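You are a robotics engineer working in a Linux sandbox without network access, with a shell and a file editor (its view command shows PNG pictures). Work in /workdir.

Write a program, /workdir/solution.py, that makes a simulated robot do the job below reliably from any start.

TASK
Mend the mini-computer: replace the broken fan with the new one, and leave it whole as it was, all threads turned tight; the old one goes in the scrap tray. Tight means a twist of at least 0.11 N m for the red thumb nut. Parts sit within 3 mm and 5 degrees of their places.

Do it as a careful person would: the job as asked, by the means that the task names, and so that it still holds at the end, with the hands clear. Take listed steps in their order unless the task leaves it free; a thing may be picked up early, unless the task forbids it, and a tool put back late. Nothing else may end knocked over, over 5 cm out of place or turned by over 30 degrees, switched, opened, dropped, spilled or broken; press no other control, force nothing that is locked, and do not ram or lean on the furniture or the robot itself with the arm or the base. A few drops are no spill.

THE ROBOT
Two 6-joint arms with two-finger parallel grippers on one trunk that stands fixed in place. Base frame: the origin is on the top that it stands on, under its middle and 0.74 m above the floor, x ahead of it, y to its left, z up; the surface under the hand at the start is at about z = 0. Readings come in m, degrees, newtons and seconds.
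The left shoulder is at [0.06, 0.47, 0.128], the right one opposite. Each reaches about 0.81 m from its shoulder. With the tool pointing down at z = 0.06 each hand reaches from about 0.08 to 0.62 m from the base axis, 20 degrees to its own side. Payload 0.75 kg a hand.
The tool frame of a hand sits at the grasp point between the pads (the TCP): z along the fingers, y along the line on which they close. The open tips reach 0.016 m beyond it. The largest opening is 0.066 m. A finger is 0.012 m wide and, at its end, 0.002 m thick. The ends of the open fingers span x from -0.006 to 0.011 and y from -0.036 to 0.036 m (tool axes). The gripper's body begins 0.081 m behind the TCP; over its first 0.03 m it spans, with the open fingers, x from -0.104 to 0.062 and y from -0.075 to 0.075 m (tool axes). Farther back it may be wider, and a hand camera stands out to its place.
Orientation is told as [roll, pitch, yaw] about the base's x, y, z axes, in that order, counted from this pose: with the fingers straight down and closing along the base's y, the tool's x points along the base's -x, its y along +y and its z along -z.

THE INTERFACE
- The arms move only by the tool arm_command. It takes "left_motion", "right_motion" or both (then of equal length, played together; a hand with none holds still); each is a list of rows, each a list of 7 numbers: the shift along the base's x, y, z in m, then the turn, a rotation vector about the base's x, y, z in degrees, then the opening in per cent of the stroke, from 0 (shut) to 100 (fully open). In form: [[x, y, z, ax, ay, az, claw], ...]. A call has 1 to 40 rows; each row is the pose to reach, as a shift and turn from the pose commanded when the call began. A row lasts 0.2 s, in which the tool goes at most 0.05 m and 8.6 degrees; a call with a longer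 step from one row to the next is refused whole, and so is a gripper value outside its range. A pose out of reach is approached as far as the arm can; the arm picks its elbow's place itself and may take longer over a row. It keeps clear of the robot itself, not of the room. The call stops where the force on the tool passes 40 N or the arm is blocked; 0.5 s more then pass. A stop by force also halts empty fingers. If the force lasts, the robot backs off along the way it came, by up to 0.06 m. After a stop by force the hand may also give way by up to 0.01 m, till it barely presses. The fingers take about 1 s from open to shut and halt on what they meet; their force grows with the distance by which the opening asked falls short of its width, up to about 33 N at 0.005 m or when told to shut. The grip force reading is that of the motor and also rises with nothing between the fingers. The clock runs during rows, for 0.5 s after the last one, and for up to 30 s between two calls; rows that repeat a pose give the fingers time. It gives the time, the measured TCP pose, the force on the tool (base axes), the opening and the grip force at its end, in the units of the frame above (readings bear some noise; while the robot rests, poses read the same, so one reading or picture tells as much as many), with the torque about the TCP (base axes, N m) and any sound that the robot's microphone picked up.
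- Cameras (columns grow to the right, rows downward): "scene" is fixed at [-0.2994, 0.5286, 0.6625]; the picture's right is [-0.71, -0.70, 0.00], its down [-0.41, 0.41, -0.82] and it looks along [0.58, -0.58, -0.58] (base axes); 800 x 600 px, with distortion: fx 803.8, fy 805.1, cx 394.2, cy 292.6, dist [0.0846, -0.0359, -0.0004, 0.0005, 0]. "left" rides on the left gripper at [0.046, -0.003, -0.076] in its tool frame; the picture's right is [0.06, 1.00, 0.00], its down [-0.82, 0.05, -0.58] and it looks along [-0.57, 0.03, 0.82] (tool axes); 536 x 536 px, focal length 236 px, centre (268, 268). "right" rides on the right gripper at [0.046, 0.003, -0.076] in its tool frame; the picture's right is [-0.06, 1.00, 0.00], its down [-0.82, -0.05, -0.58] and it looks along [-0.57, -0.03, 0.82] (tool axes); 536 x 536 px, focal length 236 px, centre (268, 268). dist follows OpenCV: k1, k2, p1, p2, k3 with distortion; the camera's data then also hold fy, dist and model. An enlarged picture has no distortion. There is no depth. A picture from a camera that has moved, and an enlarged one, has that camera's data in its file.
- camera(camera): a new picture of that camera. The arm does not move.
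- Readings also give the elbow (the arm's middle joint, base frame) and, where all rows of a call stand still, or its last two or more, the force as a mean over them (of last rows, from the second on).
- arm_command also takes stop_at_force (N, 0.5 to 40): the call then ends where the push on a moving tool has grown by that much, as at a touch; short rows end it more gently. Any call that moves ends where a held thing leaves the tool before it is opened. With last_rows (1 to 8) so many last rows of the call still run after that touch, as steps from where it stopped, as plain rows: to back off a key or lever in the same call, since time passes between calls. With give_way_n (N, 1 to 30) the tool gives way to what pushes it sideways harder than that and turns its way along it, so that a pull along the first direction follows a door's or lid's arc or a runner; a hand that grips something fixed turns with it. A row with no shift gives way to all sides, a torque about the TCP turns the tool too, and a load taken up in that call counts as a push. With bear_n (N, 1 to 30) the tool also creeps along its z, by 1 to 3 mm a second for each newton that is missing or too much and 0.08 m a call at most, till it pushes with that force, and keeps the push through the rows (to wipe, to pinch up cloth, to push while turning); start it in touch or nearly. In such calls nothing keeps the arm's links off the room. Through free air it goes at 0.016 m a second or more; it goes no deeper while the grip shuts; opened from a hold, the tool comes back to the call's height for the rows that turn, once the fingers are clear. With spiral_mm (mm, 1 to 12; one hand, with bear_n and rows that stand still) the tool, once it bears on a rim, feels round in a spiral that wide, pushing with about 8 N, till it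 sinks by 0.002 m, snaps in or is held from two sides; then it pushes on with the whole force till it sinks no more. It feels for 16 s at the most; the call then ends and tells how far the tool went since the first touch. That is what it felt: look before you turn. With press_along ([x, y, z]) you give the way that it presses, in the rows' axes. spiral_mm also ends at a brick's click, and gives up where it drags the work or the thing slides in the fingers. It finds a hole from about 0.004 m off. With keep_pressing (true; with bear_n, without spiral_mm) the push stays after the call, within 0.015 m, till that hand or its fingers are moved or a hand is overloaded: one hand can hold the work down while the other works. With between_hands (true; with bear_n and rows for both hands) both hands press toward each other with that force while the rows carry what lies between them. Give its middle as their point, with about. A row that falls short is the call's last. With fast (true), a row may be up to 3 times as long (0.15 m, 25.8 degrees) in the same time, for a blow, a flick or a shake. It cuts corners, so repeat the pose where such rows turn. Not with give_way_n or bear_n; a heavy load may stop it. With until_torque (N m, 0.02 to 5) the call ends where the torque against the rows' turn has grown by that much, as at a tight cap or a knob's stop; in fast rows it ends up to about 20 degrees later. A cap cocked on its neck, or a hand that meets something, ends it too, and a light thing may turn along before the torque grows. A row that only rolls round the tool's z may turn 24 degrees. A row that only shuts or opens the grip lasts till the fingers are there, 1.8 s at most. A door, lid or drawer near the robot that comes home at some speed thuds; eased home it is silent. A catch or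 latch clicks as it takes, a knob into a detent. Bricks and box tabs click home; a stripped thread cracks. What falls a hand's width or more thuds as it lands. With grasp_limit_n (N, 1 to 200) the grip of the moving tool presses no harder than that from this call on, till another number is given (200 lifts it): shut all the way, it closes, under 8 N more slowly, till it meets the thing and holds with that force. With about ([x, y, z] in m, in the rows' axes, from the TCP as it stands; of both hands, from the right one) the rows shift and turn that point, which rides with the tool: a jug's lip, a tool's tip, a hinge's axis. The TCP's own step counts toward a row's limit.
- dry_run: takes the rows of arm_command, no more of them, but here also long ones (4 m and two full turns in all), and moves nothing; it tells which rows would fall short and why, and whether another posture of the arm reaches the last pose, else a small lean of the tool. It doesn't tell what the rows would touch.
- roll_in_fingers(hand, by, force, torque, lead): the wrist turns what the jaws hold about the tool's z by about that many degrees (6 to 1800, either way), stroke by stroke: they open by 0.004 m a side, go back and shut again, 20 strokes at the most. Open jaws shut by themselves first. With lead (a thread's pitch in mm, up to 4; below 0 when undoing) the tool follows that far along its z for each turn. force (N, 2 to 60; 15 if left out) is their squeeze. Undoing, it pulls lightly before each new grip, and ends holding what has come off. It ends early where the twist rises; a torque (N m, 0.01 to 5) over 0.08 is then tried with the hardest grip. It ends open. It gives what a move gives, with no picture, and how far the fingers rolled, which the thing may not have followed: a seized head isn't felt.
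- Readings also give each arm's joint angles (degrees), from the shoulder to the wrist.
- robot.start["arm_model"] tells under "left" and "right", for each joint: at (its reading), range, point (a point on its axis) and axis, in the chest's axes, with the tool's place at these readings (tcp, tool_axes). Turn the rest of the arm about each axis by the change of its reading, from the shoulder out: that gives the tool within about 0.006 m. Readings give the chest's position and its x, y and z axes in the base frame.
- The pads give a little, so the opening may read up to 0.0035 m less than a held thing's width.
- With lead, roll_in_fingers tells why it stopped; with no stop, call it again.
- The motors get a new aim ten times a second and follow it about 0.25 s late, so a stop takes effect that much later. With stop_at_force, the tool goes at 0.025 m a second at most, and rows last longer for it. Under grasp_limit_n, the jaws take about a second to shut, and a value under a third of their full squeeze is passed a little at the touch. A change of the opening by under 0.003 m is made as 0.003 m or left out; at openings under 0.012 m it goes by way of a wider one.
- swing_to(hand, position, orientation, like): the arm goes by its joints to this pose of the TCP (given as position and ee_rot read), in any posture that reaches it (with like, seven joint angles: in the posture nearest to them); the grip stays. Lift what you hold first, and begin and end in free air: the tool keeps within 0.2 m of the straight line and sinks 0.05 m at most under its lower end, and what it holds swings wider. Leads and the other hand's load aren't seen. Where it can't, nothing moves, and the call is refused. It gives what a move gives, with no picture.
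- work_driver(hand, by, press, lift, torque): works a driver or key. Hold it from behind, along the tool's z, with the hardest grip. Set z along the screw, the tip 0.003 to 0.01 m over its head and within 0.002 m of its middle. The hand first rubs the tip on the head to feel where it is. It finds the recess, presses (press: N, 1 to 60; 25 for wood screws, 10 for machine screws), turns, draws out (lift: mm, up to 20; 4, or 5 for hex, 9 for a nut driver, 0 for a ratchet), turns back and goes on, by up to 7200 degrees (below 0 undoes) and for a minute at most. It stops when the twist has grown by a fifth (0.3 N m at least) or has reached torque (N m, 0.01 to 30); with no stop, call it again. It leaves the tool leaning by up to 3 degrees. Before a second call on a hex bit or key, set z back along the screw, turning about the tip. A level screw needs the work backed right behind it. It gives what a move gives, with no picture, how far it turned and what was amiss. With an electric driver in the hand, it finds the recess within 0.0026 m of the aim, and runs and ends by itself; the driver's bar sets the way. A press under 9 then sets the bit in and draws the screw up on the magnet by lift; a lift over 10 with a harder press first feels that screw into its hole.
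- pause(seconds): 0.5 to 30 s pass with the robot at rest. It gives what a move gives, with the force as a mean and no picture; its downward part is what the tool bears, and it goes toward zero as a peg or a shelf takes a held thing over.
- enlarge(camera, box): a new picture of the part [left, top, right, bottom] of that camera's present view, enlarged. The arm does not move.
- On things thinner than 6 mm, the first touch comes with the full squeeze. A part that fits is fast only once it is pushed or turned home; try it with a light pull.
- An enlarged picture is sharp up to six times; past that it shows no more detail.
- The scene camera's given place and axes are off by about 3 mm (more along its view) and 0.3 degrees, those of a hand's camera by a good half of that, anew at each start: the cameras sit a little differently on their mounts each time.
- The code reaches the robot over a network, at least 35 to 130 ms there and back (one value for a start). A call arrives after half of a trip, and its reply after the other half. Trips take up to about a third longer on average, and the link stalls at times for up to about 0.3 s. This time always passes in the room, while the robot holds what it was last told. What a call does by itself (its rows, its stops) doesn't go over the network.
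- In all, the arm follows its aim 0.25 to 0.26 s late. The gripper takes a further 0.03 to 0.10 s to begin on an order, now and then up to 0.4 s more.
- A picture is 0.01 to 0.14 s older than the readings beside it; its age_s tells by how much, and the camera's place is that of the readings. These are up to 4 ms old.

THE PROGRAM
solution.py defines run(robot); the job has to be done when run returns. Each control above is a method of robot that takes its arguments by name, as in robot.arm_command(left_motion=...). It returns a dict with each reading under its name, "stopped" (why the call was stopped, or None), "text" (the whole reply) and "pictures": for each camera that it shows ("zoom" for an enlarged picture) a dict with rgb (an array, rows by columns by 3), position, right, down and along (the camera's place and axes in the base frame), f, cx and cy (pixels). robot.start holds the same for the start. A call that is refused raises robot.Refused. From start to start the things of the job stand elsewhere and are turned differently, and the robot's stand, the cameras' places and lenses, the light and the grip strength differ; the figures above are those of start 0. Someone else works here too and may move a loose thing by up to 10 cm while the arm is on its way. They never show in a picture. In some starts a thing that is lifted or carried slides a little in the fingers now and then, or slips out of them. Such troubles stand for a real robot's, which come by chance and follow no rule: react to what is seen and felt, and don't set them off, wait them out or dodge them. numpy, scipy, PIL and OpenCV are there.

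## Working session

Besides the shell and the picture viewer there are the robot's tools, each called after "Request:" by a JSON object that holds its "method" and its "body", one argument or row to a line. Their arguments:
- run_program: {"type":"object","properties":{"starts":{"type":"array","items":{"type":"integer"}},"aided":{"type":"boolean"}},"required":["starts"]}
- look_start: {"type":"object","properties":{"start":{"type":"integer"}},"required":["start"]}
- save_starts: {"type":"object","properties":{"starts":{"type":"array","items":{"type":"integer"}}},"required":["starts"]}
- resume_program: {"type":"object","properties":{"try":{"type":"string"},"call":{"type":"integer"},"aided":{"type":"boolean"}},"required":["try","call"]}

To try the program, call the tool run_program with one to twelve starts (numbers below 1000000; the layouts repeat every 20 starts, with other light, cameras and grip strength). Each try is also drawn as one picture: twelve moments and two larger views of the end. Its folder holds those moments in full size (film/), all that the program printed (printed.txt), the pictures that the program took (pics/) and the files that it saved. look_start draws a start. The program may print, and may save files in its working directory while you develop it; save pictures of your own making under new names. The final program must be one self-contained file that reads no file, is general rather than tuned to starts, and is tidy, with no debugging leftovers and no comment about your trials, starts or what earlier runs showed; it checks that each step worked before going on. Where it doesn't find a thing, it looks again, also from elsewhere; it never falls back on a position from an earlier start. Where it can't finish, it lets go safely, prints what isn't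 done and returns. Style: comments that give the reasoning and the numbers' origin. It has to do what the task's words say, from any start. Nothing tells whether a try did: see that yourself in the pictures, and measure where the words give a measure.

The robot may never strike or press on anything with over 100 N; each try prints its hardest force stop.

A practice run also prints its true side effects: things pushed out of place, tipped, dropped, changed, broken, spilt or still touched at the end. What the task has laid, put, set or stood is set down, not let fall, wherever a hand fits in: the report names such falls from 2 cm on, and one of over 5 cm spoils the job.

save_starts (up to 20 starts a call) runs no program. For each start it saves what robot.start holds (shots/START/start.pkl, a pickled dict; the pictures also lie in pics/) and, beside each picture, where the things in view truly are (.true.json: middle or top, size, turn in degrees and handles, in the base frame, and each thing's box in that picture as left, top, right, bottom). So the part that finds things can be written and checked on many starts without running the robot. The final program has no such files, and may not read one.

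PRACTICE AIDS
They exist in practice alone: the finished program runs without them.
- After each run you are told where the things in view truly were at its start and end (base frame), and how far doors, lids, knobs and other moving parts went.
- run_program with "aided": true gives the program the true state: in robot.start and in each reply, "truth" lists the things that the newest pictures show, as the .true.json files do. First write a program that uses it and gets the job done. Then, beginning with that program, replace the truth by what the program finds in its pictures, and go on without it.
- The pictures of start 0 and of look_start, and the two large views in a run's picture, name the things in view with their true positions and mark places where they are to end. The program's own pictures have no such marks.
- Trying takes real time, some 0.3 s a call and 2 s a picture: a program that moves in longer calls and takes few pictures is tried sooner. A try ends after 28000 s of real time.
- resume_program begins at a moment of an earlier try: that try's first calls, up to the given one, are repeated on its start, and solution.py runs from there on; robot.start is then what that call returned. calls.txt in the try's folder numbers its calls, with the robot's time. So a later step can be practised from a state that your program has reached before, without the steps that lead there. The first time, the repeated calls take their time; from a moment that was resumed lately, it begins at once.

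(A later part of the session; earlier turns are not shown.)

```bash
cd /workdir; cat src/30_kin.py src/40_arm.py src/45_eye.py
```

```text
# ---------------------------------------------------------------- the arms' kinematics

class Chain:
    """An arm's six joints (the model's third is fixed); angles in degrees."""

    def __init__(self, model, chest):
        self.used = [i for i, (low, high) in enumerate(model["range"]) if high > low]
        self.at, self.range = (np.array(model[k], float)[self.used] for k in ("at", "range"))
        self.axis = np.array(model["axis"], float)[self.used]
        self.axis /= norm(self.axis, axis=1, keepdims=True)
        self.point = np.array(model["point"])[self.used] + chest
        self.tool = from_axes(model["tool_axes"], np.array(model["tcp"]) + chest)

    def frames(self, q):
        """The tool's pose, and each joint's axis and a point on it."""
        T, axes, points = np.eye(4), [], []
        turns = Rotation.from_rotvec(self.axis * (q - self.at)[:, None], degrees=True).as_matrix()
        for R, axis, point in zip(turns, self.axis, self.point):
            axes.append(T[:3, :3] @ axis)
            points.append(apply(T, point))
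            step = np.eye(4)
            step[:3, :3], step[:3, 3] = R, point - R @ point
            T = T @ step
        return T @ self.tool, np.array(axes), np.array(points)

    def forward(self, q):
        return self.frames(q)[0]

    def jacobian(self, q):
        """The tool's shift (m) and turn (degrees) for one degree of each joint."""
        T, axes, points = self.frames(q)
        return np.vstack([np.radians(np.cross(axes, T[:3, 3] - points)).T, axes.T])

    def inverse(self, T, q):
        """The angles nearest to q that give pose T, or None. The roll may lie outside its range."""
        for _ in range(60):
            step = gap(self.forward(q), T)
            if norm(step[:3]) < 1e-6 and norm(step[3:]) < 1e-3:
                return q
            step = np.linalg.lstsq(self.jacobian(q), step, rcond=1e-9)[0]
            q = q + step * min(1, 20 / abs(step).max())
            q = np.r_[np.clip(q[:5], *self.range[:5].T), wrap(q[5])]
        return None


# ---------------------------------------------------------------- moving an arm

class Mishap(Exception):
    """A step didn't work, but may be tried again."""


class Link:
    """The robot with its latest readings and the sounds so far."""

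    def __init__(self, robot):
        self.robot, self.reading, self.heard = robot, dict(robot.start), ""

    def call(self, control, **arguments):
        reply = getattr(self.robot, control)(**arguments)
        self.reading.update(reply)
        self.heard += str(reply.get("heard") or "")
        return reply


# How far each joint trails its aim through friction, in degrees; refined while the arm moves.
FRICTION = np.array([0.15, 0.8, 0.4, 0.17, 0.17, 0.15])
# Any move also ends about 0.5 mm and 0.15 degrees off by chance; this is as much for each joint.
SCATTER = np.array([0.1, 0.14, 0.2, 0.16, 0.2, 0.15])


class Mover:
    """Brings an arm's read pose to where it is wanted.

    A joint comes to rest short of its aim by its sag under gravity plus its friction against the
    way it came. Both are estimated after each free move, and the next aim leads by as much."""

    def __init__(self, link, side):
        self.link, self.side = link, side
        self.chain = Chain(link.reading["arm_model"][side], np.array(link.reading["chest position"]))
        self.lag = np.c_[np.zeros(6), FRICTION]
        self.lag_spread = np.array([np.diag([1.0, (0.3 * f) ** 2]) for f in FRICTION])
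        self.command = pose(self.value("position")) @ FINGERS_DOWN
        self.command_known = False
        self.opening = STROKE

    def value(self, name):
        return self.link.reading[f"{self.side}_{name}"]

    @property
    def read(self):
        T = pose(self.value("position"))
        T[:3, :3] = Rotation.from_euler("xyz", self.value("ee_rot"), degrees=True).as_matrix()
        return T @ FINGERS_DOWN

    @property
    def joints(self):
        told = np.array(self.value("joint angles"), float)[self.chain.used]
        exact = self.chain.inverse(self.read, told)
        return told if exact is None else exact

    def send(self, poses, **options):
        """Command these poses, one to a row, in as few calls as may be. Gives the last reply."""
        while True:
            # A rotation vector from the call's first pose is only unique below half a turn.
            rows = []
            for T in poses[:40]:
                step = gap(self.command, T)
                if norm(step[3:]) > 165:
                    break
                rows.append([*step.tolist(), float(100 * self.opening / STROKE)])
            reply = self.link.call("arm_command", **{f"{self.side}_motion": rows}, **options)
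            if reply["stopped"]:
                self.command = self.chain.forward(self.joints + self.lag[:, 0])
                self.command_known = False
                self.lag_spread[:, 0, 0] += 0.3
                return reply
            self.command, poses = poses[len(rows) - 1], poses[len(rows):]
            if not poses:
                return reply

    def drive(self, q, step=0.03, free=True, **options):
        """Move the joints evenly to q, with the tool going about step (m) in a row."""
        start = self.joints
        way = np.sign(q - start) * (abs(q - start) > 0.3 * SCATTER)
        lead = self.lag[:, 0] + way * self.lag[:, 1]
        length = norm(gap(self.chain.forward(start), self.chain.forward(q))[:3])
        poses = [self.command]
        for share in np.linspace(0, 1, 2 + int(max(length / step, abs(q - start).max() / 7)))[1:]:
            last = poses[-1]
            leg = gap(last, self.chain.forward(start + share * (q - start) + lead))
            rows = 1 + int(max(norm(leg[:3]) / 0.048, norm(leg[3:]) / 8.4))
            poses += [moved(last, leg * (k + 1) / rows) for k in range(rows)]
        reply = self.send(poses[1:], **options)
        if free and not reply["stopped"]:
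            self.learn(start, way, q + lead)
        return reply

    def learn(self, start, way, aim):
        """One Kalman step on each joint's sag and friction."""
        now = self.joints
        travel = abs(now - start)
        for j in range(6):
            came = way[j] or np.sign(now[j] - start[j]) * (travel[j] > 0.15)
            # The load on the joints changes with the whole posture.
            drift = min(1.0, 0.03 + 0.025 * travel[1:5].max() + 0.002 * travel[5]) * FRICTION[j]
            self.lag_spread[j] += np.diag([drift + 0.01, 0.2 * drift]) ** 2
            if came:
                h, P = np.array([1.0, came]), self.lag_spread[j]
                gain = P @ h / (h @ P @ h + SCATTER[j] ** 2)
                self.lag[j] += gain * (aim[j] - now[j] - h @ self.lag[j])
                self.lag_spread[j] = P - np.outer(gain, h @ P)
        self.lag[:, 1] = np.clip(self.lag[:, 1], 0.6 * FRICTION, 1.6 * FRICTION)

    def get_in_step(self):
        """After a stop the commanded pose is only roughly known; a swing on the spot sets it."""
        if not self.command_known:
            T = self.chain.forward(self.joints + self.lag[:, 0])
            angles = Rotation.from_matrix((T @ FINGERS_DOWN)[:3, :3]).as_euler("xyz", degrees=True)
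            try:
                self.link.call("swing_to", hand=self.side, position=T[:3, 3].tolist(),
                               orientation=angles.tolist(), like=list(self.value("joint angles")))
            except self.link.robot.Refused:
                return
            self.command, self.command_known = T, True
            self.lag_spread[:, 0, 0] += 0.3

    def relax(self):
        """Aim each joint at where it is, so that none is on the point of slipping."""
        return self.drive(self.joints, free=False)

    def roll(self, angle, pace=23.0, **options):
        """Turn the last joint alone, anticlockwise as seen from above."""
        rows = 1 + int(abs(angle) / pace)
        return self.send([self.command @ spun(-angle * (k + 1) / rows) for k in range(rows)], **options)

    def set_fingers(self, opening, **options):
        self.opening = min(opening, STROKE)
        self.send([self.command], **options)
        return self.value("grip_width")


# The part of a hand camera's picture that holds the finger tips and what lies between them.
CLOSE_UP = [118, 30, 418, 330]
# The wrist is 0.2 m behind the TCP, and the arm is straight when it is 0.605 m from the shoulder.
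WRIST, STRETCH = 0.2, 0.598
# So this is how far out an arm can work on the case with its fingers straight down.
REACH = 0.57
# The roll joint ends at 175 degrees.
ROLL = 165


class ArmError:
    """What was measured at one place: the tool's true height and tilt (about and across the arm's
    line) less the read ones, with the doubt in both."""

    def __init__(self, place, value, height_doubt, tilt_doubt):
        self.place, self.value = place, value
        self.height_doubt, self.tilt_doubt = height_doubt, tilt_doubt

    def way_to(self, T):
        """How far the TCP and the wrist have to go from this place to T."""
        change = T - self.place
        return norm([apart(self.place, T), 0.5 * change[2, 3], WRIST * norm(change[:3, 2])])


class Arm(Mover):
    """An arm that corrects its read pose by what its own camera sees.

    The tool truly lies some millimetres and degrees from where it is read, by an error that
    changes little within one work place. Its sideways part cancels, because each thing is seen by
    the hand that takes it. Its height and tilt are measured on things that rest level."""

    def __init__(self, link, side):
        super().__init__(link, side)
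        self.shoulder = pose(self.chain.point[0] * [1, 1, 0])
        self.home = flat(0.30, 0.9 * self.shoulder[1, 3], 0.25, 0) @ FINGERS_DOWN
        # grip is the load's pose in the tool frame.
        self.load, self.grip, self.grip_seen = None, np.eye(4), False
        self.error = ArmError(self.read, np.zeros(3), 4 * MM, 2.5)
        self.errors = [self.error]
        # The camera sits a little differently on its mount each time; the fingers show how.
        picture = link.reading["pictures"][side]
        told_mount = inv(self.read) @ View.told_pose(picture)
        fingers = refine(View(picture, told_mount), finger_edges(self.value("grip_width")),
                         np.eye(4), 6 * MM, [2 * MM] * 3 + [0.2] * 3)
        self.mount = inv(fingers.pose) @ told_mount

    def error_axes(self, T):
        """Turns an error's value into a step for moved."""
        out = (T[:3, 3] - self.shoulder[:3, 3]) * [1, 1, 0] / apart(T, self.shoulder)
        return np.array([[*UP, 0, 0, 0], [0, 0, 0, *out], [0, 0, 0, *np.cross(UP, out)]]).T

    def corrected(self, T, sign=1):
        return moved(T, sign * self.error_axes(T) @ self.error.value)

    @property
    def tool(self):
        return self.corrected(self.read)

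    def recall_error(self, T):
        self.error = min(self.errors, key=lambda error: error.way_to(T))

    def reaches(self, T, margin=0.0):
        return 0.2 < apart(T, self.shoulder) < REACH - margin

    def within(self, T, reach):
        """T, drawn in toward the shoulder if it lies beyond this reach."""
        inward = (self.shoulder - T)[:3, 3] * [1, 1, 0]
        return pose(inward * max(1 - reach / norm(inward), 0)) @ T

    def stretch(self, T):
        return norm(drawn_back(self.corrected(T, -1), WRIST)[:3, 3] - self.chain.point[1])

    def solve(self, T):
        """The joint angles for tool pose T, or None."""
        if self.stretch(T) > STRETCH:
            return None
        q = self.chain.inverse(self.corrected(T, -1), self.joints)
        return q if q is not None and abs(q[5]) < ROLL + 8 else None

    def solve_leaning(self, T):
        """As solve, with the fingers leaning outward by as much as the arm's reach calls for."""
        for lean in (*range(6), *range(6, 46, 3)):
            q = self.solve(moved(T, -lean * self.error_axes(T)[:, 2]))
            if q is not None:
                return q
        raise Mishap(f"a pose is out of the {self.side} arm's reach")

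    def go(self, T, **options):
        return self.drive(self.solve_leaning(T), **options)

    def send(self, poses, **options):
        start = self.tool
        reply = super().send(poses, **options)
        if self.load and self.value("grip_width") < 0.6 * self.load.shape.width:
            # The arm stops a quarter of a second late, so the part lies back along its way.
            part, self.load = self.load, None
            back = (start - self.tool)[:3, 3]
            back *= min(1, 0.045 / (norm(back) + MM))
            part.lay(levelled(pose(back) @ self.tool @ self.grip, 0))
            raise Missing(part, "slipped out of the fingers")
        if reply["stopped"] and "until_torque" not in options:
            raise Mishap(f"the {self.side} arm was stopped ({reply['stopped']})")
        return reply

    def settle(self, T, tolerance, lever=0.03, height=MM):
        """Go to T, anew till nothing within lever of the TCP is off sideways by over tolerance.
        Each try comes from behind, so that the joints' friction acts the same way each time.
        It ends early if the tool presses on something."""
        idle = self.value("ft_force")[2]
        for _ in range(6):
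            if self.value("ft_force")[2] > max(idle, 0) + 12:
                break
            miss = gap(np.eye(4), inv(T) @ self.tool)
            sideways = np.hypot(norm(miss[:2]), np.radians(miss[5]) * lever)
            if sideways < tolerance and abs(miss[2]) < height and norm(miss[3:]) < 1.2:
                break
            if miss[2] > -4 * MM:
                self.go(drawn_back(T, 6 * MM), step=0.01)
            self.go(T, step=0.01)

    def lower(self, T, above, below, up=UP):
        """Lower the tool in steps from above over T until it touches something, to below under T
        at the most. Gives how far over T it stands.

        The arm gives 1 mm for 2 to 4 N, so a touch shows as a growing force or as a shortfall."""
        idle = None
        for height in np.arange(above, -below - 2.9 * MM, -3 * MM):
            self.go(pose(height * up) @ T, free=False)
            over, push = (self.tool - T)[:3, 3] @ up, self.value("ft_force") @ up
            idle = push if idle is None else idle
            if over - height > 3.5 * MM or (over - height > 1.5 * MM and push - idle > 4):
                break
        return over

    def view(self, box=None):
        """A picture from where the hand is, with the fingers marked as hiding the room."""
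        reply = (self.link.call("enlarge", camera=self.side, box=box) if box
                 else self.link.call("camera", camera=self.side))
        picture, = reply["pictures"].values()
        # The picture's own place is off by an error of its own, so the tool's pose is used instead.
        tool = self.tool
        view = View(picture, tool @ self.mount)
        # The pads sink into a load, which then hides them.
        for body in finger_bodies(self.load.shape.width + MM if self.load else self.value("grip_width")):
            view.hide(apply(tool, body))
        if self.load:
            self.inspect_load(view, tool)
        return view

    def inspect_load(self, view, tool):
        """Measure how the load sits in the fingers, and mark it as hiding the room."""
        shape, fits = self.load.shape, []
        for slack in (1, 4, 10):
            doubt = [min(slack, 5) * MM] * 3 + [0.7 * slack] * 3
            fits.append(locate(view, shape, tool @ self.grip, np.array(doubt)))
            if fits[-1].match > shape.sure:
                break
        # A wider search has to do clearly better, since it has more to go wrong on.
        fit = fits[np.argmax([fit.match * 0.87 ** i for i, fit in enumerate(fits)])]
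        self.grip_seen = fit.match > 0.65 * shape.sure
        if self.grip_seen:
            self.grip = inv(tool) @ fit.pose
        view.hide(apply(tool @ self.grip, shape.body))

    def doubt(self, T, shift, turn):
        """The doubt in a thing at T as this hand sees it. The error changes by about 1 mm and
        0.3 degrees for each 50 mm that the hand has gone since it was measured."""
        way = self.error.way_to(self.read)
        tilt = np.hypot(self.error.tilt_doubt, 6 * way)
        height = norm([self.error.height_doubt, 0.02 * way, np.radians(tilt) * apart(T, self.read)])
        return np.array([shift, shift, height, tilt, tilt, turn])

    def level_by(self, view, fit, height, tilt=True):
        """Correct the arm's error and the view so that the fitted thing lies at its height and,
        with tilt, level. Gives the thing's pose."""
        tool, spread = view.pose @ inv(self.mount), np.sqrt(np.diag(fit.spread))
        step = np.r_[0, 0, 0, np.degrees(np.cross(fit.pose[:3, 2], UP)) * tilt]
        step[2] = height - (moved(tool, step) @ inv(tool) @ fit.pose)[2, 3]
        view.pose = moved(tool, step) @ self.mount
        tilt_doubt = max(*spread[3:5], 0.3) if tilt else self.doubt(tool, 0, 0)[3]
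        height_doubt = max(spread[2], 0.5 * MM, np.radians(tilt_doubt) * apart(tool, fit.pose))
        value = self.error.value + step @ self.error_axes(tool)
        self.error = ArmError(tool, value, height_doubt, tilt_doubt)
        self.errors = [e for e in self.errors if e.way_to(tool) > 0.04] + [self.error]
        return levelled(moved(tool, step) @ inv(tool) @ fit.pose, height)
```

```bash
cd /workdir; cat src/50_bench.py src/55_look.py
```

```text
# ---------------------------------------------------------------- the things

class Missing(Mishap):
    """A thing isn't where it was thought to be."""

    def __init__(self, thing, what="isn't where it was"):
        super().__init__(f"the {thing.name} {what}")
        thing.lost = True


class Thing:
    """A thing that lies on the bench, or on another thing with which it then moves. It is askew
    when it lies at a slant or on something where it doesn't belong."""

    def __init__(self, name, shape):
        self.name, self.shape = name, shape
        # Till it is found, it counts as lying off the bench.
        self.lay(pose((2, 0, 0)))
        self.lost, self.was_seen, self.searches = True, False, 0

    @property
    def pose(self):
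        return self.on.pose @ self.local if self.on else self.local

    def lay(self, local, on=None, askew=False):
        self.local, self.on, self.askew = local, on, askew
        self.lost, self.was_seen = False, True

    def seen_at(self, T):
        if self.on:
            self.on.seen_at(T @ inv(self.local))
        else:
            self.lay(T)

    def relief(self, points, margin):
        """Its height at these points, or 0 beside it. It is taken as wider by margin."""
        T, blocks = self.pose, self.shape.blocks
        if self.askew:
            cloud = apply(T, self.shape.cloud)
            low, high = cloud.min(0), cloud.max(0)
            T, blocks = pose((low + high) / 2 * [1, 1, 0]), np.array([[0, 0, *(high - low)[:2] / 2, high[2]]])
        off = abs(apply(inv(T), points)[..., None, :2] - blocks[:, :2])
        return ((off < blocks[:, 2:4] + margin).all(-1) * (T[2, 3] + blocks[:, 4])).max(-1)


class Part(Thing):
    """A thing that is taken, with its seat in the case, how far over that it first meets the case
    (mm) and how far it is screwed down from there. While it is flipped, its shape and pose are
    those of its underside."""

    def __init__(self, name, shape, underside, seat, entry, thread=0.0):
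        super().__init__(name, shape)
        self.other_side, self.flipped = underside, False
        self.seat, self.entry, self.thread = pose(np.array(seat) * MM), entry * MM, thread
        # Whether it was found to be snapped in or screwed tight.
        self.fast = False

    def turn_over(self):
        """Describe it by its other side."""
        self.local = self.local @ pose((0, 0, self.shape.top), (180, 0, 0))
        self.shape, self.other_side, self.flipped = self.other_side, self.shape, not self.flipped

    @property
    def opening(self):
        """The fingers' opening on their way to it; there is less room round a fallen part."""
        return min(self.shape.width + (12 if self.askew else 18) * MM, STROKE)

    def grasp(self, yaw, lean=0, aside=0):
        """The tool's pose in the part's frame, leaning about the line on which the fingers close.
        The pads' middle is 2.5 mm from the TCP, but a nut has to sit on the roll axis."""
        ahead = 2.5 * MM if self.shape.period else 0.3 * MM
        height = self.shape.tips + 2.5 * MM * abs(np.sin(np.radians(lean)))
        return (flat(0, 0, height, yaw) @ pose((aside, 0, 0), (0, lean, 0))
                @ FINGERS_DOWN @ pose((-ahead, 0, -TIPS)))

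    def grasps(self, square):
        """The grasps with their costs, the plainest first. The hand's camera looks along the
        fingers at 27 degrees, so it would lose sight of the part at a greater negative lean."""
        # With its corner toward the hand's camera, the lid leaves two sides of the case in view.
        yaws = np.arange(0, 360, 90 if self.shape.period else 45) + 45 * (self.shape is LID_SHAPE)
        leans = [0] if square else [0, 15, -15, 30, -30, 42, 55, 70, 85]
        asides = {0} if square else {0, self.shape.play, -self.shape.play}
        return sorted(((abs(lean) / 45 + abs(aside) / 0.02, self.grasp(yaw, lean, aside))
                       for yaw in yaws for lean in leans for aside in asides), key=lambda pair: pair[0])


# ---------------------------------------------------------------- the bench, and getting about on it

# The bench top in front of the robot, as a grid of cells.
CELL = 5 * MM
CELLS = np.mgrid[-20:125, -125:126, 0:1][..., 0].transpose(1, 2, 0) * CELL
# An awkwardness that rules a pose out.
IMPOSSIBLE = 15


def at_cells(grid, points):
    i = np.round((points[..., :2] - CELLS[0, 0, :2]) / CELL).astype(int)
    return grid[np.clip(i[..., 0], 0, grid.shape[0] - 1), np.clip(i[..., 1], 0, grid.shape[1] - 1)]


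def cells_from(arm, offset=0):
    return norm(CELLS + offset - arm.shoulder[:3, 3], axis=-1)


class Bench:
    """Where the things are, where there is room, and how a hand gets from place to place."""

    def __init__(self, robot):
        self.link = Link(robot)
        self.arms = [Arm(self.link, side) for side in ("left", "right")]
        self.case, self.tray = Thing("case", CASE_SHAPE), Thing("scrap tray", TRAY_SHAPE)
        self.lid = Part("lid", LID_SHAPE, None, (0, 0, 42), 11)
        self.duct = Part("air duct", DUCT_SHAPE, None, (0, 0, 32), 4)
        self.old_fan = Part("broken fan", OLD_FAN_SHAPE, None, (0, 0, 24), 3.5)
        self.new_fan = Part("new fan", NEW_FAN_SHAPE, None, (0, 0, 24), 3.5)
        # A nut's seat is where it rests loose on its thread's start.
        self.nuts = [Part("thumb nut", NUT_SHAPE, None, (*stud, 50), 3, THREAD) for stud in STUDS]
        for part in (self.lid, self.duct, self.old_fan):
            part.lay(part.seat, self.case)
        for nut in self.nuts:
            nut.lay(raised(nut.seat, -THREAD), self.case)
        self.things = [self.case, self.tray, self.lid, self.duct, self.old_fan, self.new_fan, *self.nuts]
        # The cells seen to be bare, and those with something on them that isn't part of the job.
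        self.bare, self.strange = np.zeros((2, *CELLS.shape[:2]), bool)

    def ground(self, points, margin, but=None):
        """The height of the known things at these points, without one and what lies on it."""
        loads = [arm.load for arm in self.arms]
        return np.max([thing.relief(points, margin) for thing in self.things
                       if thing not in loads and not (but and but in (thing, thing.on))], axis=0)

    def spare_room(self, thing, yaw):
        """For each cell, the room that would be left round a thing put there at this yaw."""
        own_place = (thing.relief(CELLS, 0.025) > 0) & (self.ground(CELLS, 0.025, thing) == 0)
        # The trunk stands at the origin, and a hand needs room beside it.
        free = (self.bare | own_place) & (self.ground(CELLS, 0, thing) == 0) & (norm(CELLS, axis=-1) > 0.085)
        outside, inside = (cv2.distanceTransform(np.pad(cells, 1).astype(np.uint8), cv2.DIST_L2, 5)
                           for cells in (free, ~free))
        room = (outside - inside)[1:-1, 1:-1] * CELL
        under = np.mgrid[-1:1:5j, -1:1:5j, 0:1].reshape(3, -1).T * thing.shape.body.max(0)
        return at_cells(room, CELLS[:, :, None] + apply(spun(yaw), under)).min(-1) - 0.012

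    def spot(self, part, giver, taker):
        """A free place near a part, where giver can set it down and taker work on it, or None."""
        yaw, small = yaw_of(self.case.pose), part is not self.lid
        spare = self.spare_room(part, yaw)
        # The fingers stand out beyond a small part, by up to 28 mm.
        cost = (norm(CELLS - part.pose[:3, 3] * [1, 1, 0], axis=-1)
                - 3 * np.minimum(spare, 0.025 + 0.016 * small) - small * 20 * np.minimum(spare, 0.016))
        cost[spare <= 0] = np.inf
        # A hand that leans gets farther, but what is seated in the case has to be taken squarely.
        for arm, farthest in ((giver, REACH + 0.07 * (not part.on)), (taker, REACH - 0.01)):
            reach = cells_from(arm)
            cost += 2 * np.maximum(reach - 0.48, 0) + 20 * np.maximum(reach - REACH + 0.028, 0)
            cost[(reach < 0.24) | (reach > farthest)] = np.inf
        if giver is taker is self.arms[0]:
            # What both arms reach stays free for handing things over.
            cost += 2 * np.maximum(REACH + part.shape.radius + 0.03 - cells_from(self.arms[1]), 0)
        return flat(*CELLS.reshape(-1, 3)[cost.argmin()], yaw) if cost.min() < np.inf else None

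    def awkwardness(self, arm, T, part, limit=IMPOSSIBLE):
        """How much a tool pose, with the fingers open round a part, crowds the things about it and
        the arm's own limits. Up to about 1 it is comfortable; from limit on it isn't worked out."""
        fingers, hand = apply(T, finger_points(part.opening)), apply(T, HAND_POINTS)
        cost = ((tilt_of(T @ FINGERS_DOWN) / 45) ** 2 + (max(arm.stretch(T) - 0.572, 0) / 0.015) ** 2
                + 3 * at_cells(self.strange, fingers).mean() + 2 * at_cells(self.strange, hand).mean()
                + max(0.06 - norm(hand[:, :2], axis=1).min(), 0) / 0.01)
        if cost < limit:
            cost += max((self.ground(hand, 0.02, part) - hand[:, 2]).max() + 0.01, 0) / 0.003
        for margin, weight in ((0, 3), (2 * MM, 1.5), (5 * MM, 0.5)):
            if cost < limit:
                depth = (self.ground(fingers, margin, part) - fingers[:, 2]).max()
                cost += weight * np.clip(depth / (4 * MM), 0, 1.5)
        q = arm.solve(T) if cost < limit else None
        return np.inf if q is None or abs(q[5]) > ROLL - 5 else cost + 0.3 * (q[5] / ROLL) ** 2

    def safe_height(self, arm, T):
        """How high the TCP has to go to T, so that the hand and its load pass 14 mm over all."""
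        points = [finger_points(arm.value("grip_width")), HAND_POINTS]
        points = np.vstack(points + ([apply(arm.grip, arm.load.shape.cloud)] if arm.load else []))
        start, end, height = arm.joints, arm.solve_leaning(T), 0.0
        for q in np.linspace(start, end, 2 + int(apart(arm.tool, T) / 0.03 + abs(end - start).max() / 20)):
            tool = arm.corrected(arm.chain.forward(q))
            at = apply(tool, points)
            height = max(height, tool[2, 3] + (self.ground(at, 0.03) - at[:, 2]).max())
        return height + 0.014

    def travel(self, arm, T):
        """Take the tool to T over the things on the way, but no higher than they call for."""
        here = arm.tool
        if apart(here, T) > 0.015 or norm(gap(here, T)[3:]) > 10:
            low = self.safe_height(arm, T)
            if here[2, 3] < low:
                arm.go(raised(here, low - here[2, 3]))
            arm.get_in_step()
            if max(here[2, 3], T[2, 3]) > 0.2:
                # The way from and to home leads over tall things that aren't part of the job.
                end = arm.within(here if T[2, 3] > 0.2 else T, 0.48)
                arm.go(raised(end, 0.19 - end[2, 3]))
            arm.recall_error(T)
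            if T[2, 3] < low:
                arm.go(raised(T, low - T[2, 3]))
        arm.go(T)

    def go_home(self, arm):
        if norm(gap(arm.tool, arm.home)[:3]) > 0.03:
            self.travel(arm, arm.home)

    def clear_for(self, arm):
        """Only one arm works at a time; the other waits at home."""
        for other in self.arms:
            if other is not arm:
                self.go_home(other)

    def arm_for(self, *places):
        """The first arm that reaches all these places with its fingers straight down, or None."""
        for margin in (0.025, 0):
            for arm in self.arms:
                if all(arm.reaches(T, margin) for T in places):
                    return arm
        return None

    def nearest_arm(self, T):
        return min(self.arms, key=lambda arm: apart(arm.shoulder, T))


# ---------------------------------------------------------------- finding the things

def bare_cells(view):
    """The cells that show as bare bench: the largest patch of the picture without any edge."""
    light = np.log(cv2.GaussianBlur(view.smooth, (0, 0), 1.2)).mean(-1)
    steep = np.hypot(*(cv2.Sobel(light, -1, *d) / 8 for d in ((1, 0), (0, 1))))
    even = cv2.erode(((steep < 0.016) & (view.hidden == 0)).astype(np.uint8), np.ones((3, 3)))
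    k, seen = view.index(view.project(CELLS))
    patch = cv2.connectedComponents(even, connectivity=4)[1].ravel()[k] * seen
    return patch == 1 + np.bincount(patch.ravel(), minlength=2)[1:].argmax()


def box_round(view, point, radius):
    """The square of a picture that shows all within radius of a point."""
    half = min(radius / view.pixel_size(point), view.size[0] / 2)
    middle = np.clip(view.project(point), half, view.size - half)
    return [int(v) for v in (*(middle - half), *(middle + half))]


class Sight(Bench):
    """Finds the things, and keeps their poses up to date."""

    def landmark(self, thing):
        """The thing whose fit tells best where this one is."""
        if self.case in (thing, thing.on):
            return self.lid if self.lid.on else self.case
        return thing

    def without_twin(self, view, thing):
        """The view with what could be taken for a thing hidden: the other nut, or the lid for the case."""
        for nut in self.nuts:
            if thing in self.nuts and nut is not thing and not nut.lost:
                view.hide(apply(nut.pose, nut.shape.body * [1.3, 1.3, 1]))
        if thing is self.case and not self.lid.lost and self.lid.pose[2, 3] == 0:
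            view.hide(apply(self.lid.pose, self.lid.shape.body * [1.1, 1.1, 1]))
        return view

    def survey(self):
        """With both hands out of the way, map the bare bench and find what is lost."""
        for arm in self.arms:
            self.go_home(arm)
        scene = View(self.link.call("camera", camera="scene")["pictures"]["scene"])
        bare = np.any([bare_cells(view) for view in [scene] + [arm.view() for arm in self.arms]], axis=0)
        self.bare = cv2.morphologyEx(bare.astype(np.uint8), cv2.MORPH_CLOSE, np.ones((3, 3))) > 0
        for thing in self.things:
            if thing.lost:
                thing.searches += 1
                if not (isinstance(thing, Part) and thing.was_seen and self.hunt(thing)):
                    self.find(thing, scene)
        self.strange = ~self.bare & (self.ground(CELLS, 0.03) == 0)

    def find(self, thing, scene):
        """Search all the work area for a thing that lies level: in the scene picture, then from
        the hands at several places. The scene picture, which may mislead, is left out every other time."""
        mark = self.landmark(thing)
        shape = {NEW_FAN_SHAPE: FAR_NEW_FAN_SHAPE, OLD_FAN_SHAPE: FAR_OLD_FAN_SHAPE}.get(mark.shape, mark.shape)
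        if mark is self.lid and all(nut.on for nut in self.nuts):
            shape = SHUT_SHAPE
        height = mark.pose[2, 3] if mark.on else 0
        # Once the case is known, its two diagonals mustn't be mixed up.
        turn = 12 if self.case in (mark, mark.on) and not all(nut.on for nut in self.nuts) else 90
        places = [None] * (thing.searches % 2) + [(0.25, 0.2), (0.38, 0.25), (0.2, 0.05), (0.36, 0.05),
                                                  (0.2, -0.1), (0.36, -0.12), (0.25, 0.38)]
        for place in places:
            guess = flat(*(place or (0.28, 0.06)), height, yaw_of(mark.pose))
            view, doubt = scene, [0.12, 0.12, 3 * MM, 0.4, 0.4, turn]
            if place:
                arm = self.nearest_arm(guess)
                self.clear_for(arm)
                arm.set_fingers(STROKE)
                self.travel(arm, flat(*place, 0.18, 0) @ FINGERS_DOWN)
                view, doubt = arm.view(), arm.doubt(guess, 0.06, turn)
            fit = locate(self.without_twin(view, thing), shape, guess, doubt)
            if fit.match > 0.9 * shape.sure and fit.shown > 0.6:
                mark.seen_at(levelled(fit.pose, height))
                return
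        raise Missing(thing, "is nowhere to be seen")

    def hunt(self, part):
        """Search for a part in any pose round where it fell or was last seen: from above, then
        from all sides. Gives whether it was found."""
        arm, (x, y) = self.nearest_arm(part.pose), part.pose[:2, 3]
        arm = self.arms[0] if self.arms[0].reaches(part.pose) else arm
        point, radius = np.array([x, y, 0.02]), 0.1 if part.searches % 3 else 0.16
        self.clear_for(arm)
        arm.set_fingers(STROKE)
        # The camera looks under the gripper's body, so from the side that body is toward the part.
        above, aside = ([flat(x, y, 0.16, yaw + 50 * part.searches) @ FINGERS_DOWN @ pose((off, 0, 0))
                         for yaw in (0, 180, 90, 270)] for off in (0, 0.12))
        poses = [[arm.within(T, REACH - 0.035) for T in group] for group in (above, aside)]
        above, aside = ([T for T in group if self.awkwardness(arm, T, part) < 4] for group in poses)
        best = None
        for T in above[:2] + aside:
            self.travel(arm, T)
            view = arm.view()
            self.level(arm, view)
            view = self.without_twin(arm.view(box_round(view, point, radius + part.shape.radius / 2)), part)
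            for shape in filter(None, (part.shape, part.other_side)):
                fit = locate_askew(view, shape, point, radius)
                lowest = apply(fit.pose, shape.body)[:, 2].min()
                score = fit.match / shape.sure * (fit.shown > 0.55 and -0.015 < lowest < 0.065)
                if score > (best[0] if best else 0.9):
                    best = score, shape, fit.pose
            if best and best[0] > 1.15:
                break
        if best:
            _, shape, T = best
            if shape is not part.shape:
                part.turn_over()
            self.note(part, max((T @ spun(yaw) for yaw in range(0, 360, shape.period or 360)),
                                key=lambda T: np.sum((T * part.pose)[:3, :3])))
        return bool(best)

    def nearest_seat(self, part, T):
        """The place on its thread that is nearest to a part at T, in the case's frame."""
        return raised(part.seat, np.clip(T[2, 3] - part.seat[2, 3], -part.thread, 0))

    def misfit(self, part, T):
        """How far a part at T is from its seat, in shares of the 3 mm and 5 degrees allowed."""
        miss = gap(self.case.pose @ self.nearest_seat(part, T), T)
        yaw = wrap(miss[5], part.shape.period) if part.shape.period else 0
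        return max(norm(miss[:2]) / (3 * MM), abs(miss[2]) / (3 * MM), tilt_of(T) / 5, abs(yaw) / 5)

    def note(self, part, T):
        """Take a part to lie at T: in its seat, flat on the bench, or askew."""
        if not part.flipped and self.misfit(part, T) < 1:
            part.lay(self.nearest_seat(part, T), self.case)
        elif tilt_of(T) < 7 and abs(T[2, 3]) < 8 * MM and not self.ground(T[:3, 3], 0, part):
            part.lay(levelled(T, 0))
        else:
            part.lay(T, askew=True)

    def level(self, arm, view):
        """Correct the arm's error by the case or the tray, if one of them is well in view."""
        for large in (self.landmark(self.case), self.tray):
            fit = locate(view, large.shape, large.pose, arm.doubt(large.pose, 8 * MM, 3))
            if fit.match > large.shape.sure and fit.shown > 0.6:
                large.seen_at(arm.level_by(view, fit, large.pose[2, 3]))
                break

    def give_up_on(self, arm, thing):
        """A thing doesn't show in its place. Either it has left the case, or the case has moved."""
        if thing.on is self.case and thing is not self.landmark(self.case):
            before = self.case.pose
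            self.look(arm, self.case, 4 * MM)
            if apart(before, self.case.pose) < 8 * MM:
                thing.lay(thing.pose, askew=True)
                thing.fast = False
        raise Missing(thing.on or thing)

    def look(self, arm, thing, shift=2 * MM, mark=None):
        """Correct a thing's pose, and the arm's error, by a picture from where the hand is."""
        mark = mark or self.landmark(thing)
        shape = mark.shape
        view = self.without_twin(arm.view(CLOSE_UP if mark in self.nuts else None), mark)
        # A small thing's own fit is too poor in tilt, so a large one nearby has to give it.
        small = shape.radius < 0.05
        if mark not in self.nuts and (mark.askew or small and arm.doubt(mark.pose, 0, 0)[3] > 1):
            self.level(arm, view)
        if mark.askew:
            fit = locate(view, shape, mark.pose, np.array([shift] * 3 + [1000 * shift] * 3))
            if fit.match < shape.sure:
                fit = max(fit, locate_askew(view, shape, mark.pose[:3, 3], 0.03), key=Fit.worth)
        else:
            steady = np.where(small, [1, 1, 1, 0.1, 0.1, 1], 1)
            fit = locate(view, shape, mark.pose, arm.doubt(mark.pose, shift, 2 + 300 * shift) * steady)
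            if fit.match < shape.sure:
                # Someone may have moved it by up to 0.1 m.
                far = locate(view, shape, mark.pose, [0.04, 0.04, 4 * MM, 2.5, 2.5, 12] * steady)
                if far.shown > 0.3 and far.match > (shape.sure if far.shown > 0.55 else 0.93):
                    fit = far
        # Past the lid in the hand, little more than two corners of the case show.
        if fit.match < shape.least * (0.75 if arm.load is self.lid else 1) or fit.shown < 0.1:
            self.give_up_on(arm, mark)
        if mark.askew:
            mark.lay(fit.pose, askew=True)
        else:
            mark.seen_at(arm.level_by(view, fit, mark.pose[2, 3], tilt=not small))
        return view

    def overlook(self, arm, T):
        """Take a hand, turned as in T, to where its camera sees the whole case, and look."""
        T = pose(self.case.pose[:3, 3] + 0.15 * UP - T[:3, 3]) @ T @ pose((-0.01, 0, 0))
        self.travel(arm, arm.within(T, REACH - 0.025))
        return self.look(arm, self.case, 8 * MM)

    def check_seat(self, part, view):
        """Make sure by this view that a part lies in its seat."""
        fit = locate(view, part.shape, part.pose, np.array([2 * MM, 2 * MM, 2 * MM, 2, 2, 3]))
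        if fit.match < part.shape.least or self.misfit(part, fit.pose) > 1:
            part.lay(fit.pose, askew=True)
            part.fast = False
            raise Missing(part, "doesn't lie in its place")
```

```bash
cd /workdir; cat src/60_handling.py
```

```text
# ---------------------------------------------------------------- taking and placing parts

# How far to the side, in the tool's frame, the lid is held to look past it at the case.
PEEK = 0.05
# The parts go in from about 1.2 mm off. If two tries fail, the aim itself is off, and is varied by that much.
NUDGES = np.array([(0, 0, 0), (0, 0, 0), (1, 0, 0), (-1, 0, 0), (0, 1, 0), (0, -1, 0)]) * 1.2 * MM


class Handling(Sight):
    """Takes parts and sets them down."""

    def turned(self, part, T):
        """The poses in which a part may lie at T. The lid and the duct keep the way they face."""
        step = 360 if part in (self.lid, self.duct) else part.shape.period or 45
        return [T @ spun(yaw) for yaw in range(0, 360, step)]

    def lying_at(self, part, spot):
        """The ways to set a part down at a spot, the best first. One that is far from level may
        have to be let go at a slant, and a flipped one is stood on edge to get at its other side."""
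        yaws = (0, 90, -90, 180) if part is self.lid else (0, 45, -45, 90, -90, 135, -135, 180)
        slants = (90, 0) if part.flipped else (0, 20) if part.askew else (0,)
        goals = []
        for slant in slants:
            for spin in range(0, 360, 360 if not slant else 90 if part.shape.period else 45):
                T = pose(turn=(slant, 0, 0)) @ spun(spin)
                body = apply(T, part.shape.body)
                T = pose(-np.r_[body.mean(0)[:2], body[:, 2].min()]) @ T
                goals += [spot @ spun(yaw) @ T for yaw in yaws]
        return goals

    def fuss(self, part, goal):
        """The cost of the work that is left if a part is set down at goal."""
        if part.flipped:
            return 0 if part is self.old_fan else (90 - tilt_of(goal)) / 20
        turn = abs(wrap(yaw_of(goal) - yaw_of(self.case.pose))) * (part in (self.lid, self.duct))
        return tilt_of(goal) / 15 + turn / 180

    def easiest(self, arm, part, grasp, goals, limit=IMPOSSIBLE):
        """The least cost with which this grasp sets a part down at one of the goals, and that goal."""
        best = limit, goals[0]
        for goal in goals:
            cost, T = self.fuss(part, goal), goal @ grasp
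            if part is self.lid and goal[2, 3] > 0.04 and not part.on:
                cost += (max(arm.stretch(raised(T, 0.025) @ pose((-PEEK, 0, 0))) - 0.58, 0) / 0.005) ** 2
            cost += self.awkwardness(arm, T, part, best[0] - cost)
            if cost < best[0]:
                best = cost, goal
        return best

    def best_grasp(self, arm, part, goals, square):
        """The least cost of taking a part to one of the goals, and the grasp for it."""
        best = IMPOSSIBLE, None
        for cost, grasp in part.grasps(square):
            if cost < best[0]:
                cost += self.awkwardness(arm, part.pose @ grasp, part, best[0] - cost)
            if cost < best[0]:
                limit = best[0] - cost
                rest = self.easiest(arm, part, grasp, goals, limit)[0]
                if rest < limit:
                    best = cost + rest, grasp
        return best

    def choose(self, part, goals_of, square):
        """The least cost of taking a part to a goal, and the arm for it. goals_of holds each arm's goals."""
        return min(((self.best_grasp(arm, part, goals, square)[0] + 0.5 * self.arms.index(arm), arm)
                    for arm, goals in goals_of.items()), key=lambda pair: pair[0], default=(np.inf, None))

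    def approach(self, arm, part, grasp_for):
        """Bring the open fingers over a part till it is seen where it was expected."""
        self.clear_for(arm)
        arm.set_fingers(part.opening)
        for _ in range(4):
            grasp = grasp_for()
            if grasp is None:
                break
            expected = part.pose @ grasp
            if part.on is self.case:
                self.overlook(arm, expected)
            else:
                self.travel(arm, drawn_back(expected, 0.05))
                self.look(arm, part, 8 * MM)
            change, expected = gap(expected, part.pose @ grasp), part.pose @ grasp
            if norm(change[:3]) < 0.025 and norm(change[3:]) < 12:
                arm.go(drawn_back(expected, 0.02))
                self.look(arm, part, 4 * MM, part if part in self.nuts else None)
                change = gap(expected, part.pose @ grasp)
                if norm(change[:3]) < 0.012 and norm(change[3:]) < 12:
                    return grasp
        raise Mishap(f"the {arm.side} hand can't get at the {part.name}")

    def shut_on(self, arm, part):
        """The pads give, so the opening reads up to 3.5 mm less than the part's width."""
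        if not -4.5 * MM < arm.set_fingers(0) - part.shape.width < 2.5 * MM:
            arm.set_fingers(part.opening)
            raise Missing(part.on or part, "isn't between the fingers")

    def grip(self, arm, part, goals, square):
        grasp = self.approach(arm, part, lambda: self.best_grasp(arm, part, goals, square)[1])
        T = part.pose @ grasp
        arm.settle(drawn_back(T, 0.014), 2 * MM, height=3 * MM)
        if not part.askew:
            arm.settle(T, 2 * MM)
        elif arm.lower(T, 9 * MM, MM, -T[:3, 2]) > 4 * MM:
            raise Missing(part, "lies where the fingers don't fit")
        arm.relax()
        self.shut_on(arm, part)

    def lift(self, arm, part):
        """Lift a gripped part off, and make sure that the case stays behind."""
        arm.load, arm.grip = part, inv(arm.tool) @ part.pose
        arm.grip[1, 3] = 0
        start, was_on = arm.tool, part.on
        part.lay(part.pose, askew=part.askew)
        part.fast = False
        arm.go(raised(start, 0.008), step=3 * MM, free=False)
        arm.go(raised(start, 0.02), step=0.01)
        view = arm.view()
        if was_on and part is not self.lid:
            mark = self.landmark(self.case)
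            stayed, came = (locate(view, mark.shape, raised(mark.pose, dz), [3 * MM, 3 * MM, 3 * MM, 2, 2, 3])
                            for dz in (0, 0.012))
            fit = came if came.match > 1.15 * stayed.match else stayed
            rise = (fit.pose @ inv(mark.pose) @ part.pose - part.pose)[2, 3]
            if rise > 0.011 and fit.match > mark.shape.sure:
                arm.go(start, step=3 * MM, free=False)
                part.lay(part.seat, self.case)
                self.let_go(arm)
                raise Mishap(f"the {part.name} didn't come off")

    def take(self, arm, part, goals, square):
        self.grip(arm, part, goals, square)
        self.lift(arm, part)

    def let_go(self, arm):
        """Ease the push, open the fingers and draw them back clear of the part."""
        arm.load = None
        arm.relax()
        if arm.opening == 0:
            arm.set_fingers(arm.value("grip_width") + 16 * MM)
        arm.go(drawn_back(arm.tool, 0.03), step=0.01)

    def set_down(self, arm, goals):
        """Set the load down on the level ground at the easiest of the goals, and let go."""
        part = arm.load
        goal = self.easiest(arm, part, inv(arm.grip), goals)[1]
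        self.travel(arm, raised(goal, 0.02) @ inv(arm.grip))
        arm.view()
        T = goal @ inv(arm.grip)
        doubt = min(3 * arm.doubt(T, 0, 0)[2], 9 * MM)
        arm.go(raised(T, doubt + 4 * MM), step=0.01)
        if arm.lower(T, doubt + MM, doubt + 9 * MM) > 13 * MM:
            arm.go(raised(T, 0.03))
            self.bare &= norm(CELLS - goal[:3, 3], axis=-1) > part.shape.radius
            raise Mishap(f"something lies where the {part.name} was to go")
        T = arm.tool @ arm.grip
        if tilt_of(goal) > 45:
            part.lay(T, askew=True)
            part.turn_over()
            self.let_go(arm)
        else:
            part.lay(levelled(T, goal[2, 3] * (tilt_of(goal) < 1)))
            self.let_go(arm)
            self.look(arm, part, 4 * MM)

    def put_aside(self, part, takers=()):
        """Set a part on a free spot, if possible within reach of one of the takers."""
        self.survey()
        goals_of = {}
        for arm in self.arms:
            taker = arm if arm in takers or not takers or part.flipped else takers[0]
            for spot in (self.spot(part, arm, taker), self.spot(part, arm, arm)):
                if spot is not None:
                    goals_of.setdefault(arm, self.lying_at(part, spot))
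        cost, arm = self.choose(part, goals_of, bool(part.on))
        if cost >= IMPOSSIBLE:
            raise Mishap(f"there is no way to put the {part.name} aside")
        self.take(arm, part, goals_of[arm], bool(part.on))
        self.set_down(arm, goals_of[arm])

    def make_ready(self, part, goal, seated):
        """Move a part till one arm can take it straight to the goal, and give that arm. If it is
        to be seated there, it has to lie flat and be taken squarely."""
        takers = [arm for arm in self.arms if arm.reaches(goal)] or [self.nearest_arm(goal)]
        for tries in range(5):
            if not (seated and (part.askew or part.flipped)):
                goals_of = {arm: self.turned(part, goal) for arm in self.arms}
                cost, arm = self.choose(part, goals_of, seated or bool(part.on))
                if cost < (IMPOSSIBLE if tries else 5):
                    return arm
            self.put_aside(part, takers)
        raise Mishap(f"the {part.name} can't be taken to its place")

    def shift_case(self, by):
        self.case.local = pose(by * [1, 1, 0]) @ self.case.local

    def slide_case(self, goal):
        """Slide the case by the boss on its lid; it is too heavy for a hand to lift."""
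        goals = [goal @ self.lid.seat]
        cost, arm = self.choose(self.lid, {arm: goals for arm in self.arms}, False)
        if cost >= IMPOSSIBLE:
            raise Mishap("the case is out of reach")
        self.grip(arm, self.lid, goals, False)
        held, lead = inv(self.case.pose) @ arm.tool, np.zeros(6)
        for _ in range(4):
            # The drag holds the soft arm back, so the aim leads by what is still missing.
            arm.go(moved(goal @ held, lead), step=5 * MM, free=False)
            short = gap(arm.tool, goal @ held) * [1, 1, 0, 0, 0, 1]
            lead += short
            if norm(short[:2]) < 3 * MM and abs(short[5]) < 3:
                break
        self.case.seen_at(levelled(arm.tool @ inv(held), 0))
        self.let_go(arm)
        self.look(arm, self.case, 4 * MM)

    def aim(self, arm, tool_at):
        """Measure where the load's seat is from close by. tool_at gives the tool's pose that puts
        the load some height over the seat."""
        part = arm.load
        if part is self.lid:
            # The lid hides the case. It is looked past from two places to one side, and what the
            # distance does to the result is reckoned back to no distance.
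            seen = []
            for aside, shift in ((PEEK, 5 * MM), (PEEK / 2, 1.5 * MM)):
                self.travel(arm, tool_at(part.entry + 4 * MM) @ pose((-aside, 0, 0)))
                self.look(arm, self.case, shift)
                seen.append(self.case.pose[:3, 3])
            self.shift_case(seen[1] - seen[0])
        elif part in self.nuts:
            # The lid has play on the studs, so the stud itself is sought, just above the held nut.
            self.look(arm, self.case, 4 * MM)
            arm.settle(tool_at(0.028), 2 * MM, height=2 * MM)
            stud = raised(self.case.pose @ part.seat, -THREAD)
            fit = locate(arm.view(CLOSE_UP), STUD_SHAPE, stud, [MM, MM, 0.1 * MM, 0.1, 0.1, 0.1])
            if fit.shown > 0.45:
                if fit.match < STUD_SHAPE.least:
                    raise Missing(self.case)
                self.shift_case(fit.pose[:3, 3] - stud[:3, 3])
        else:
            arm.settle(tool_at(part.entry + 6 * MM), 2 * MM, height=2 * MM)
            self.look(arm, self.case)
        if not arm.grip_seen:
            raise Mishap(f"the {part.name} sits badly in the fingers")

    def height_over_seat(self, arm):
        """How far the load is over its seat, by a picture that shows both. Depth is what one
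        picture tells worst, so the grip as it was measured before counts half."""
        before = arm.grip
        if arm.load is not self.lid:
            self.look(arm, self.case)
        return (inv(self.case.pose @ arm.load.seat) @ arm.tool @ (before + arm.grip) / 2)[2, 3]

    def enter(self, arm):
        """Lower the load into its seat in the case. Gives the tool's pose with the load seated."""
        part = arm.load
        goals = self.turned(part, self.case.pose @ part.seat)
        if part in self.nuts:
            # Only the grille tells the height at a corner of the lid, so the camera has to be on that side.
            goals = [goal for goal in goals if (arm.grip @ inv(goal) @ self.case.pose)[0, 3] > 0.04]
        seat = inv(self.case.pose) @ self.easiest(arm, part, inv(arm.grip), goals)[1]

        def tool_at(height):
            return raised(self.case.pose @ seat, height) @ inv(arm.grip)

        if part is not self.lid:
            self.travel(arm, tool_at(0.028 if part in self.nuts else 0.04))
            self.look(arm, self.case, 6 * MM)
        for nudge in NUDGES:
            self.aim(arm, tool_at)
            self.shift_case(nudge)
            arm.go(tool_at(part.entry + 8 * MM), step=0.01)
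            arm.settle(tool_at(part.entry + 2 * MM), 0.6 * MM, part.shape.radius, 1.5 * MM)
            arm.lower(tool_at(0), part.entry - MM, 5 * MM)
            self.shift_case(-nudge)
            if -3 * MM < self.height_over_seat(arm) < 0.6 * part.entry:
                return tool_at(0)
            arm.go(tool_at(part.entry + 6 * MM), step=3 * MM, free=False)
        raise Mishap(f"the {part.name} doesn't go into its place")
```

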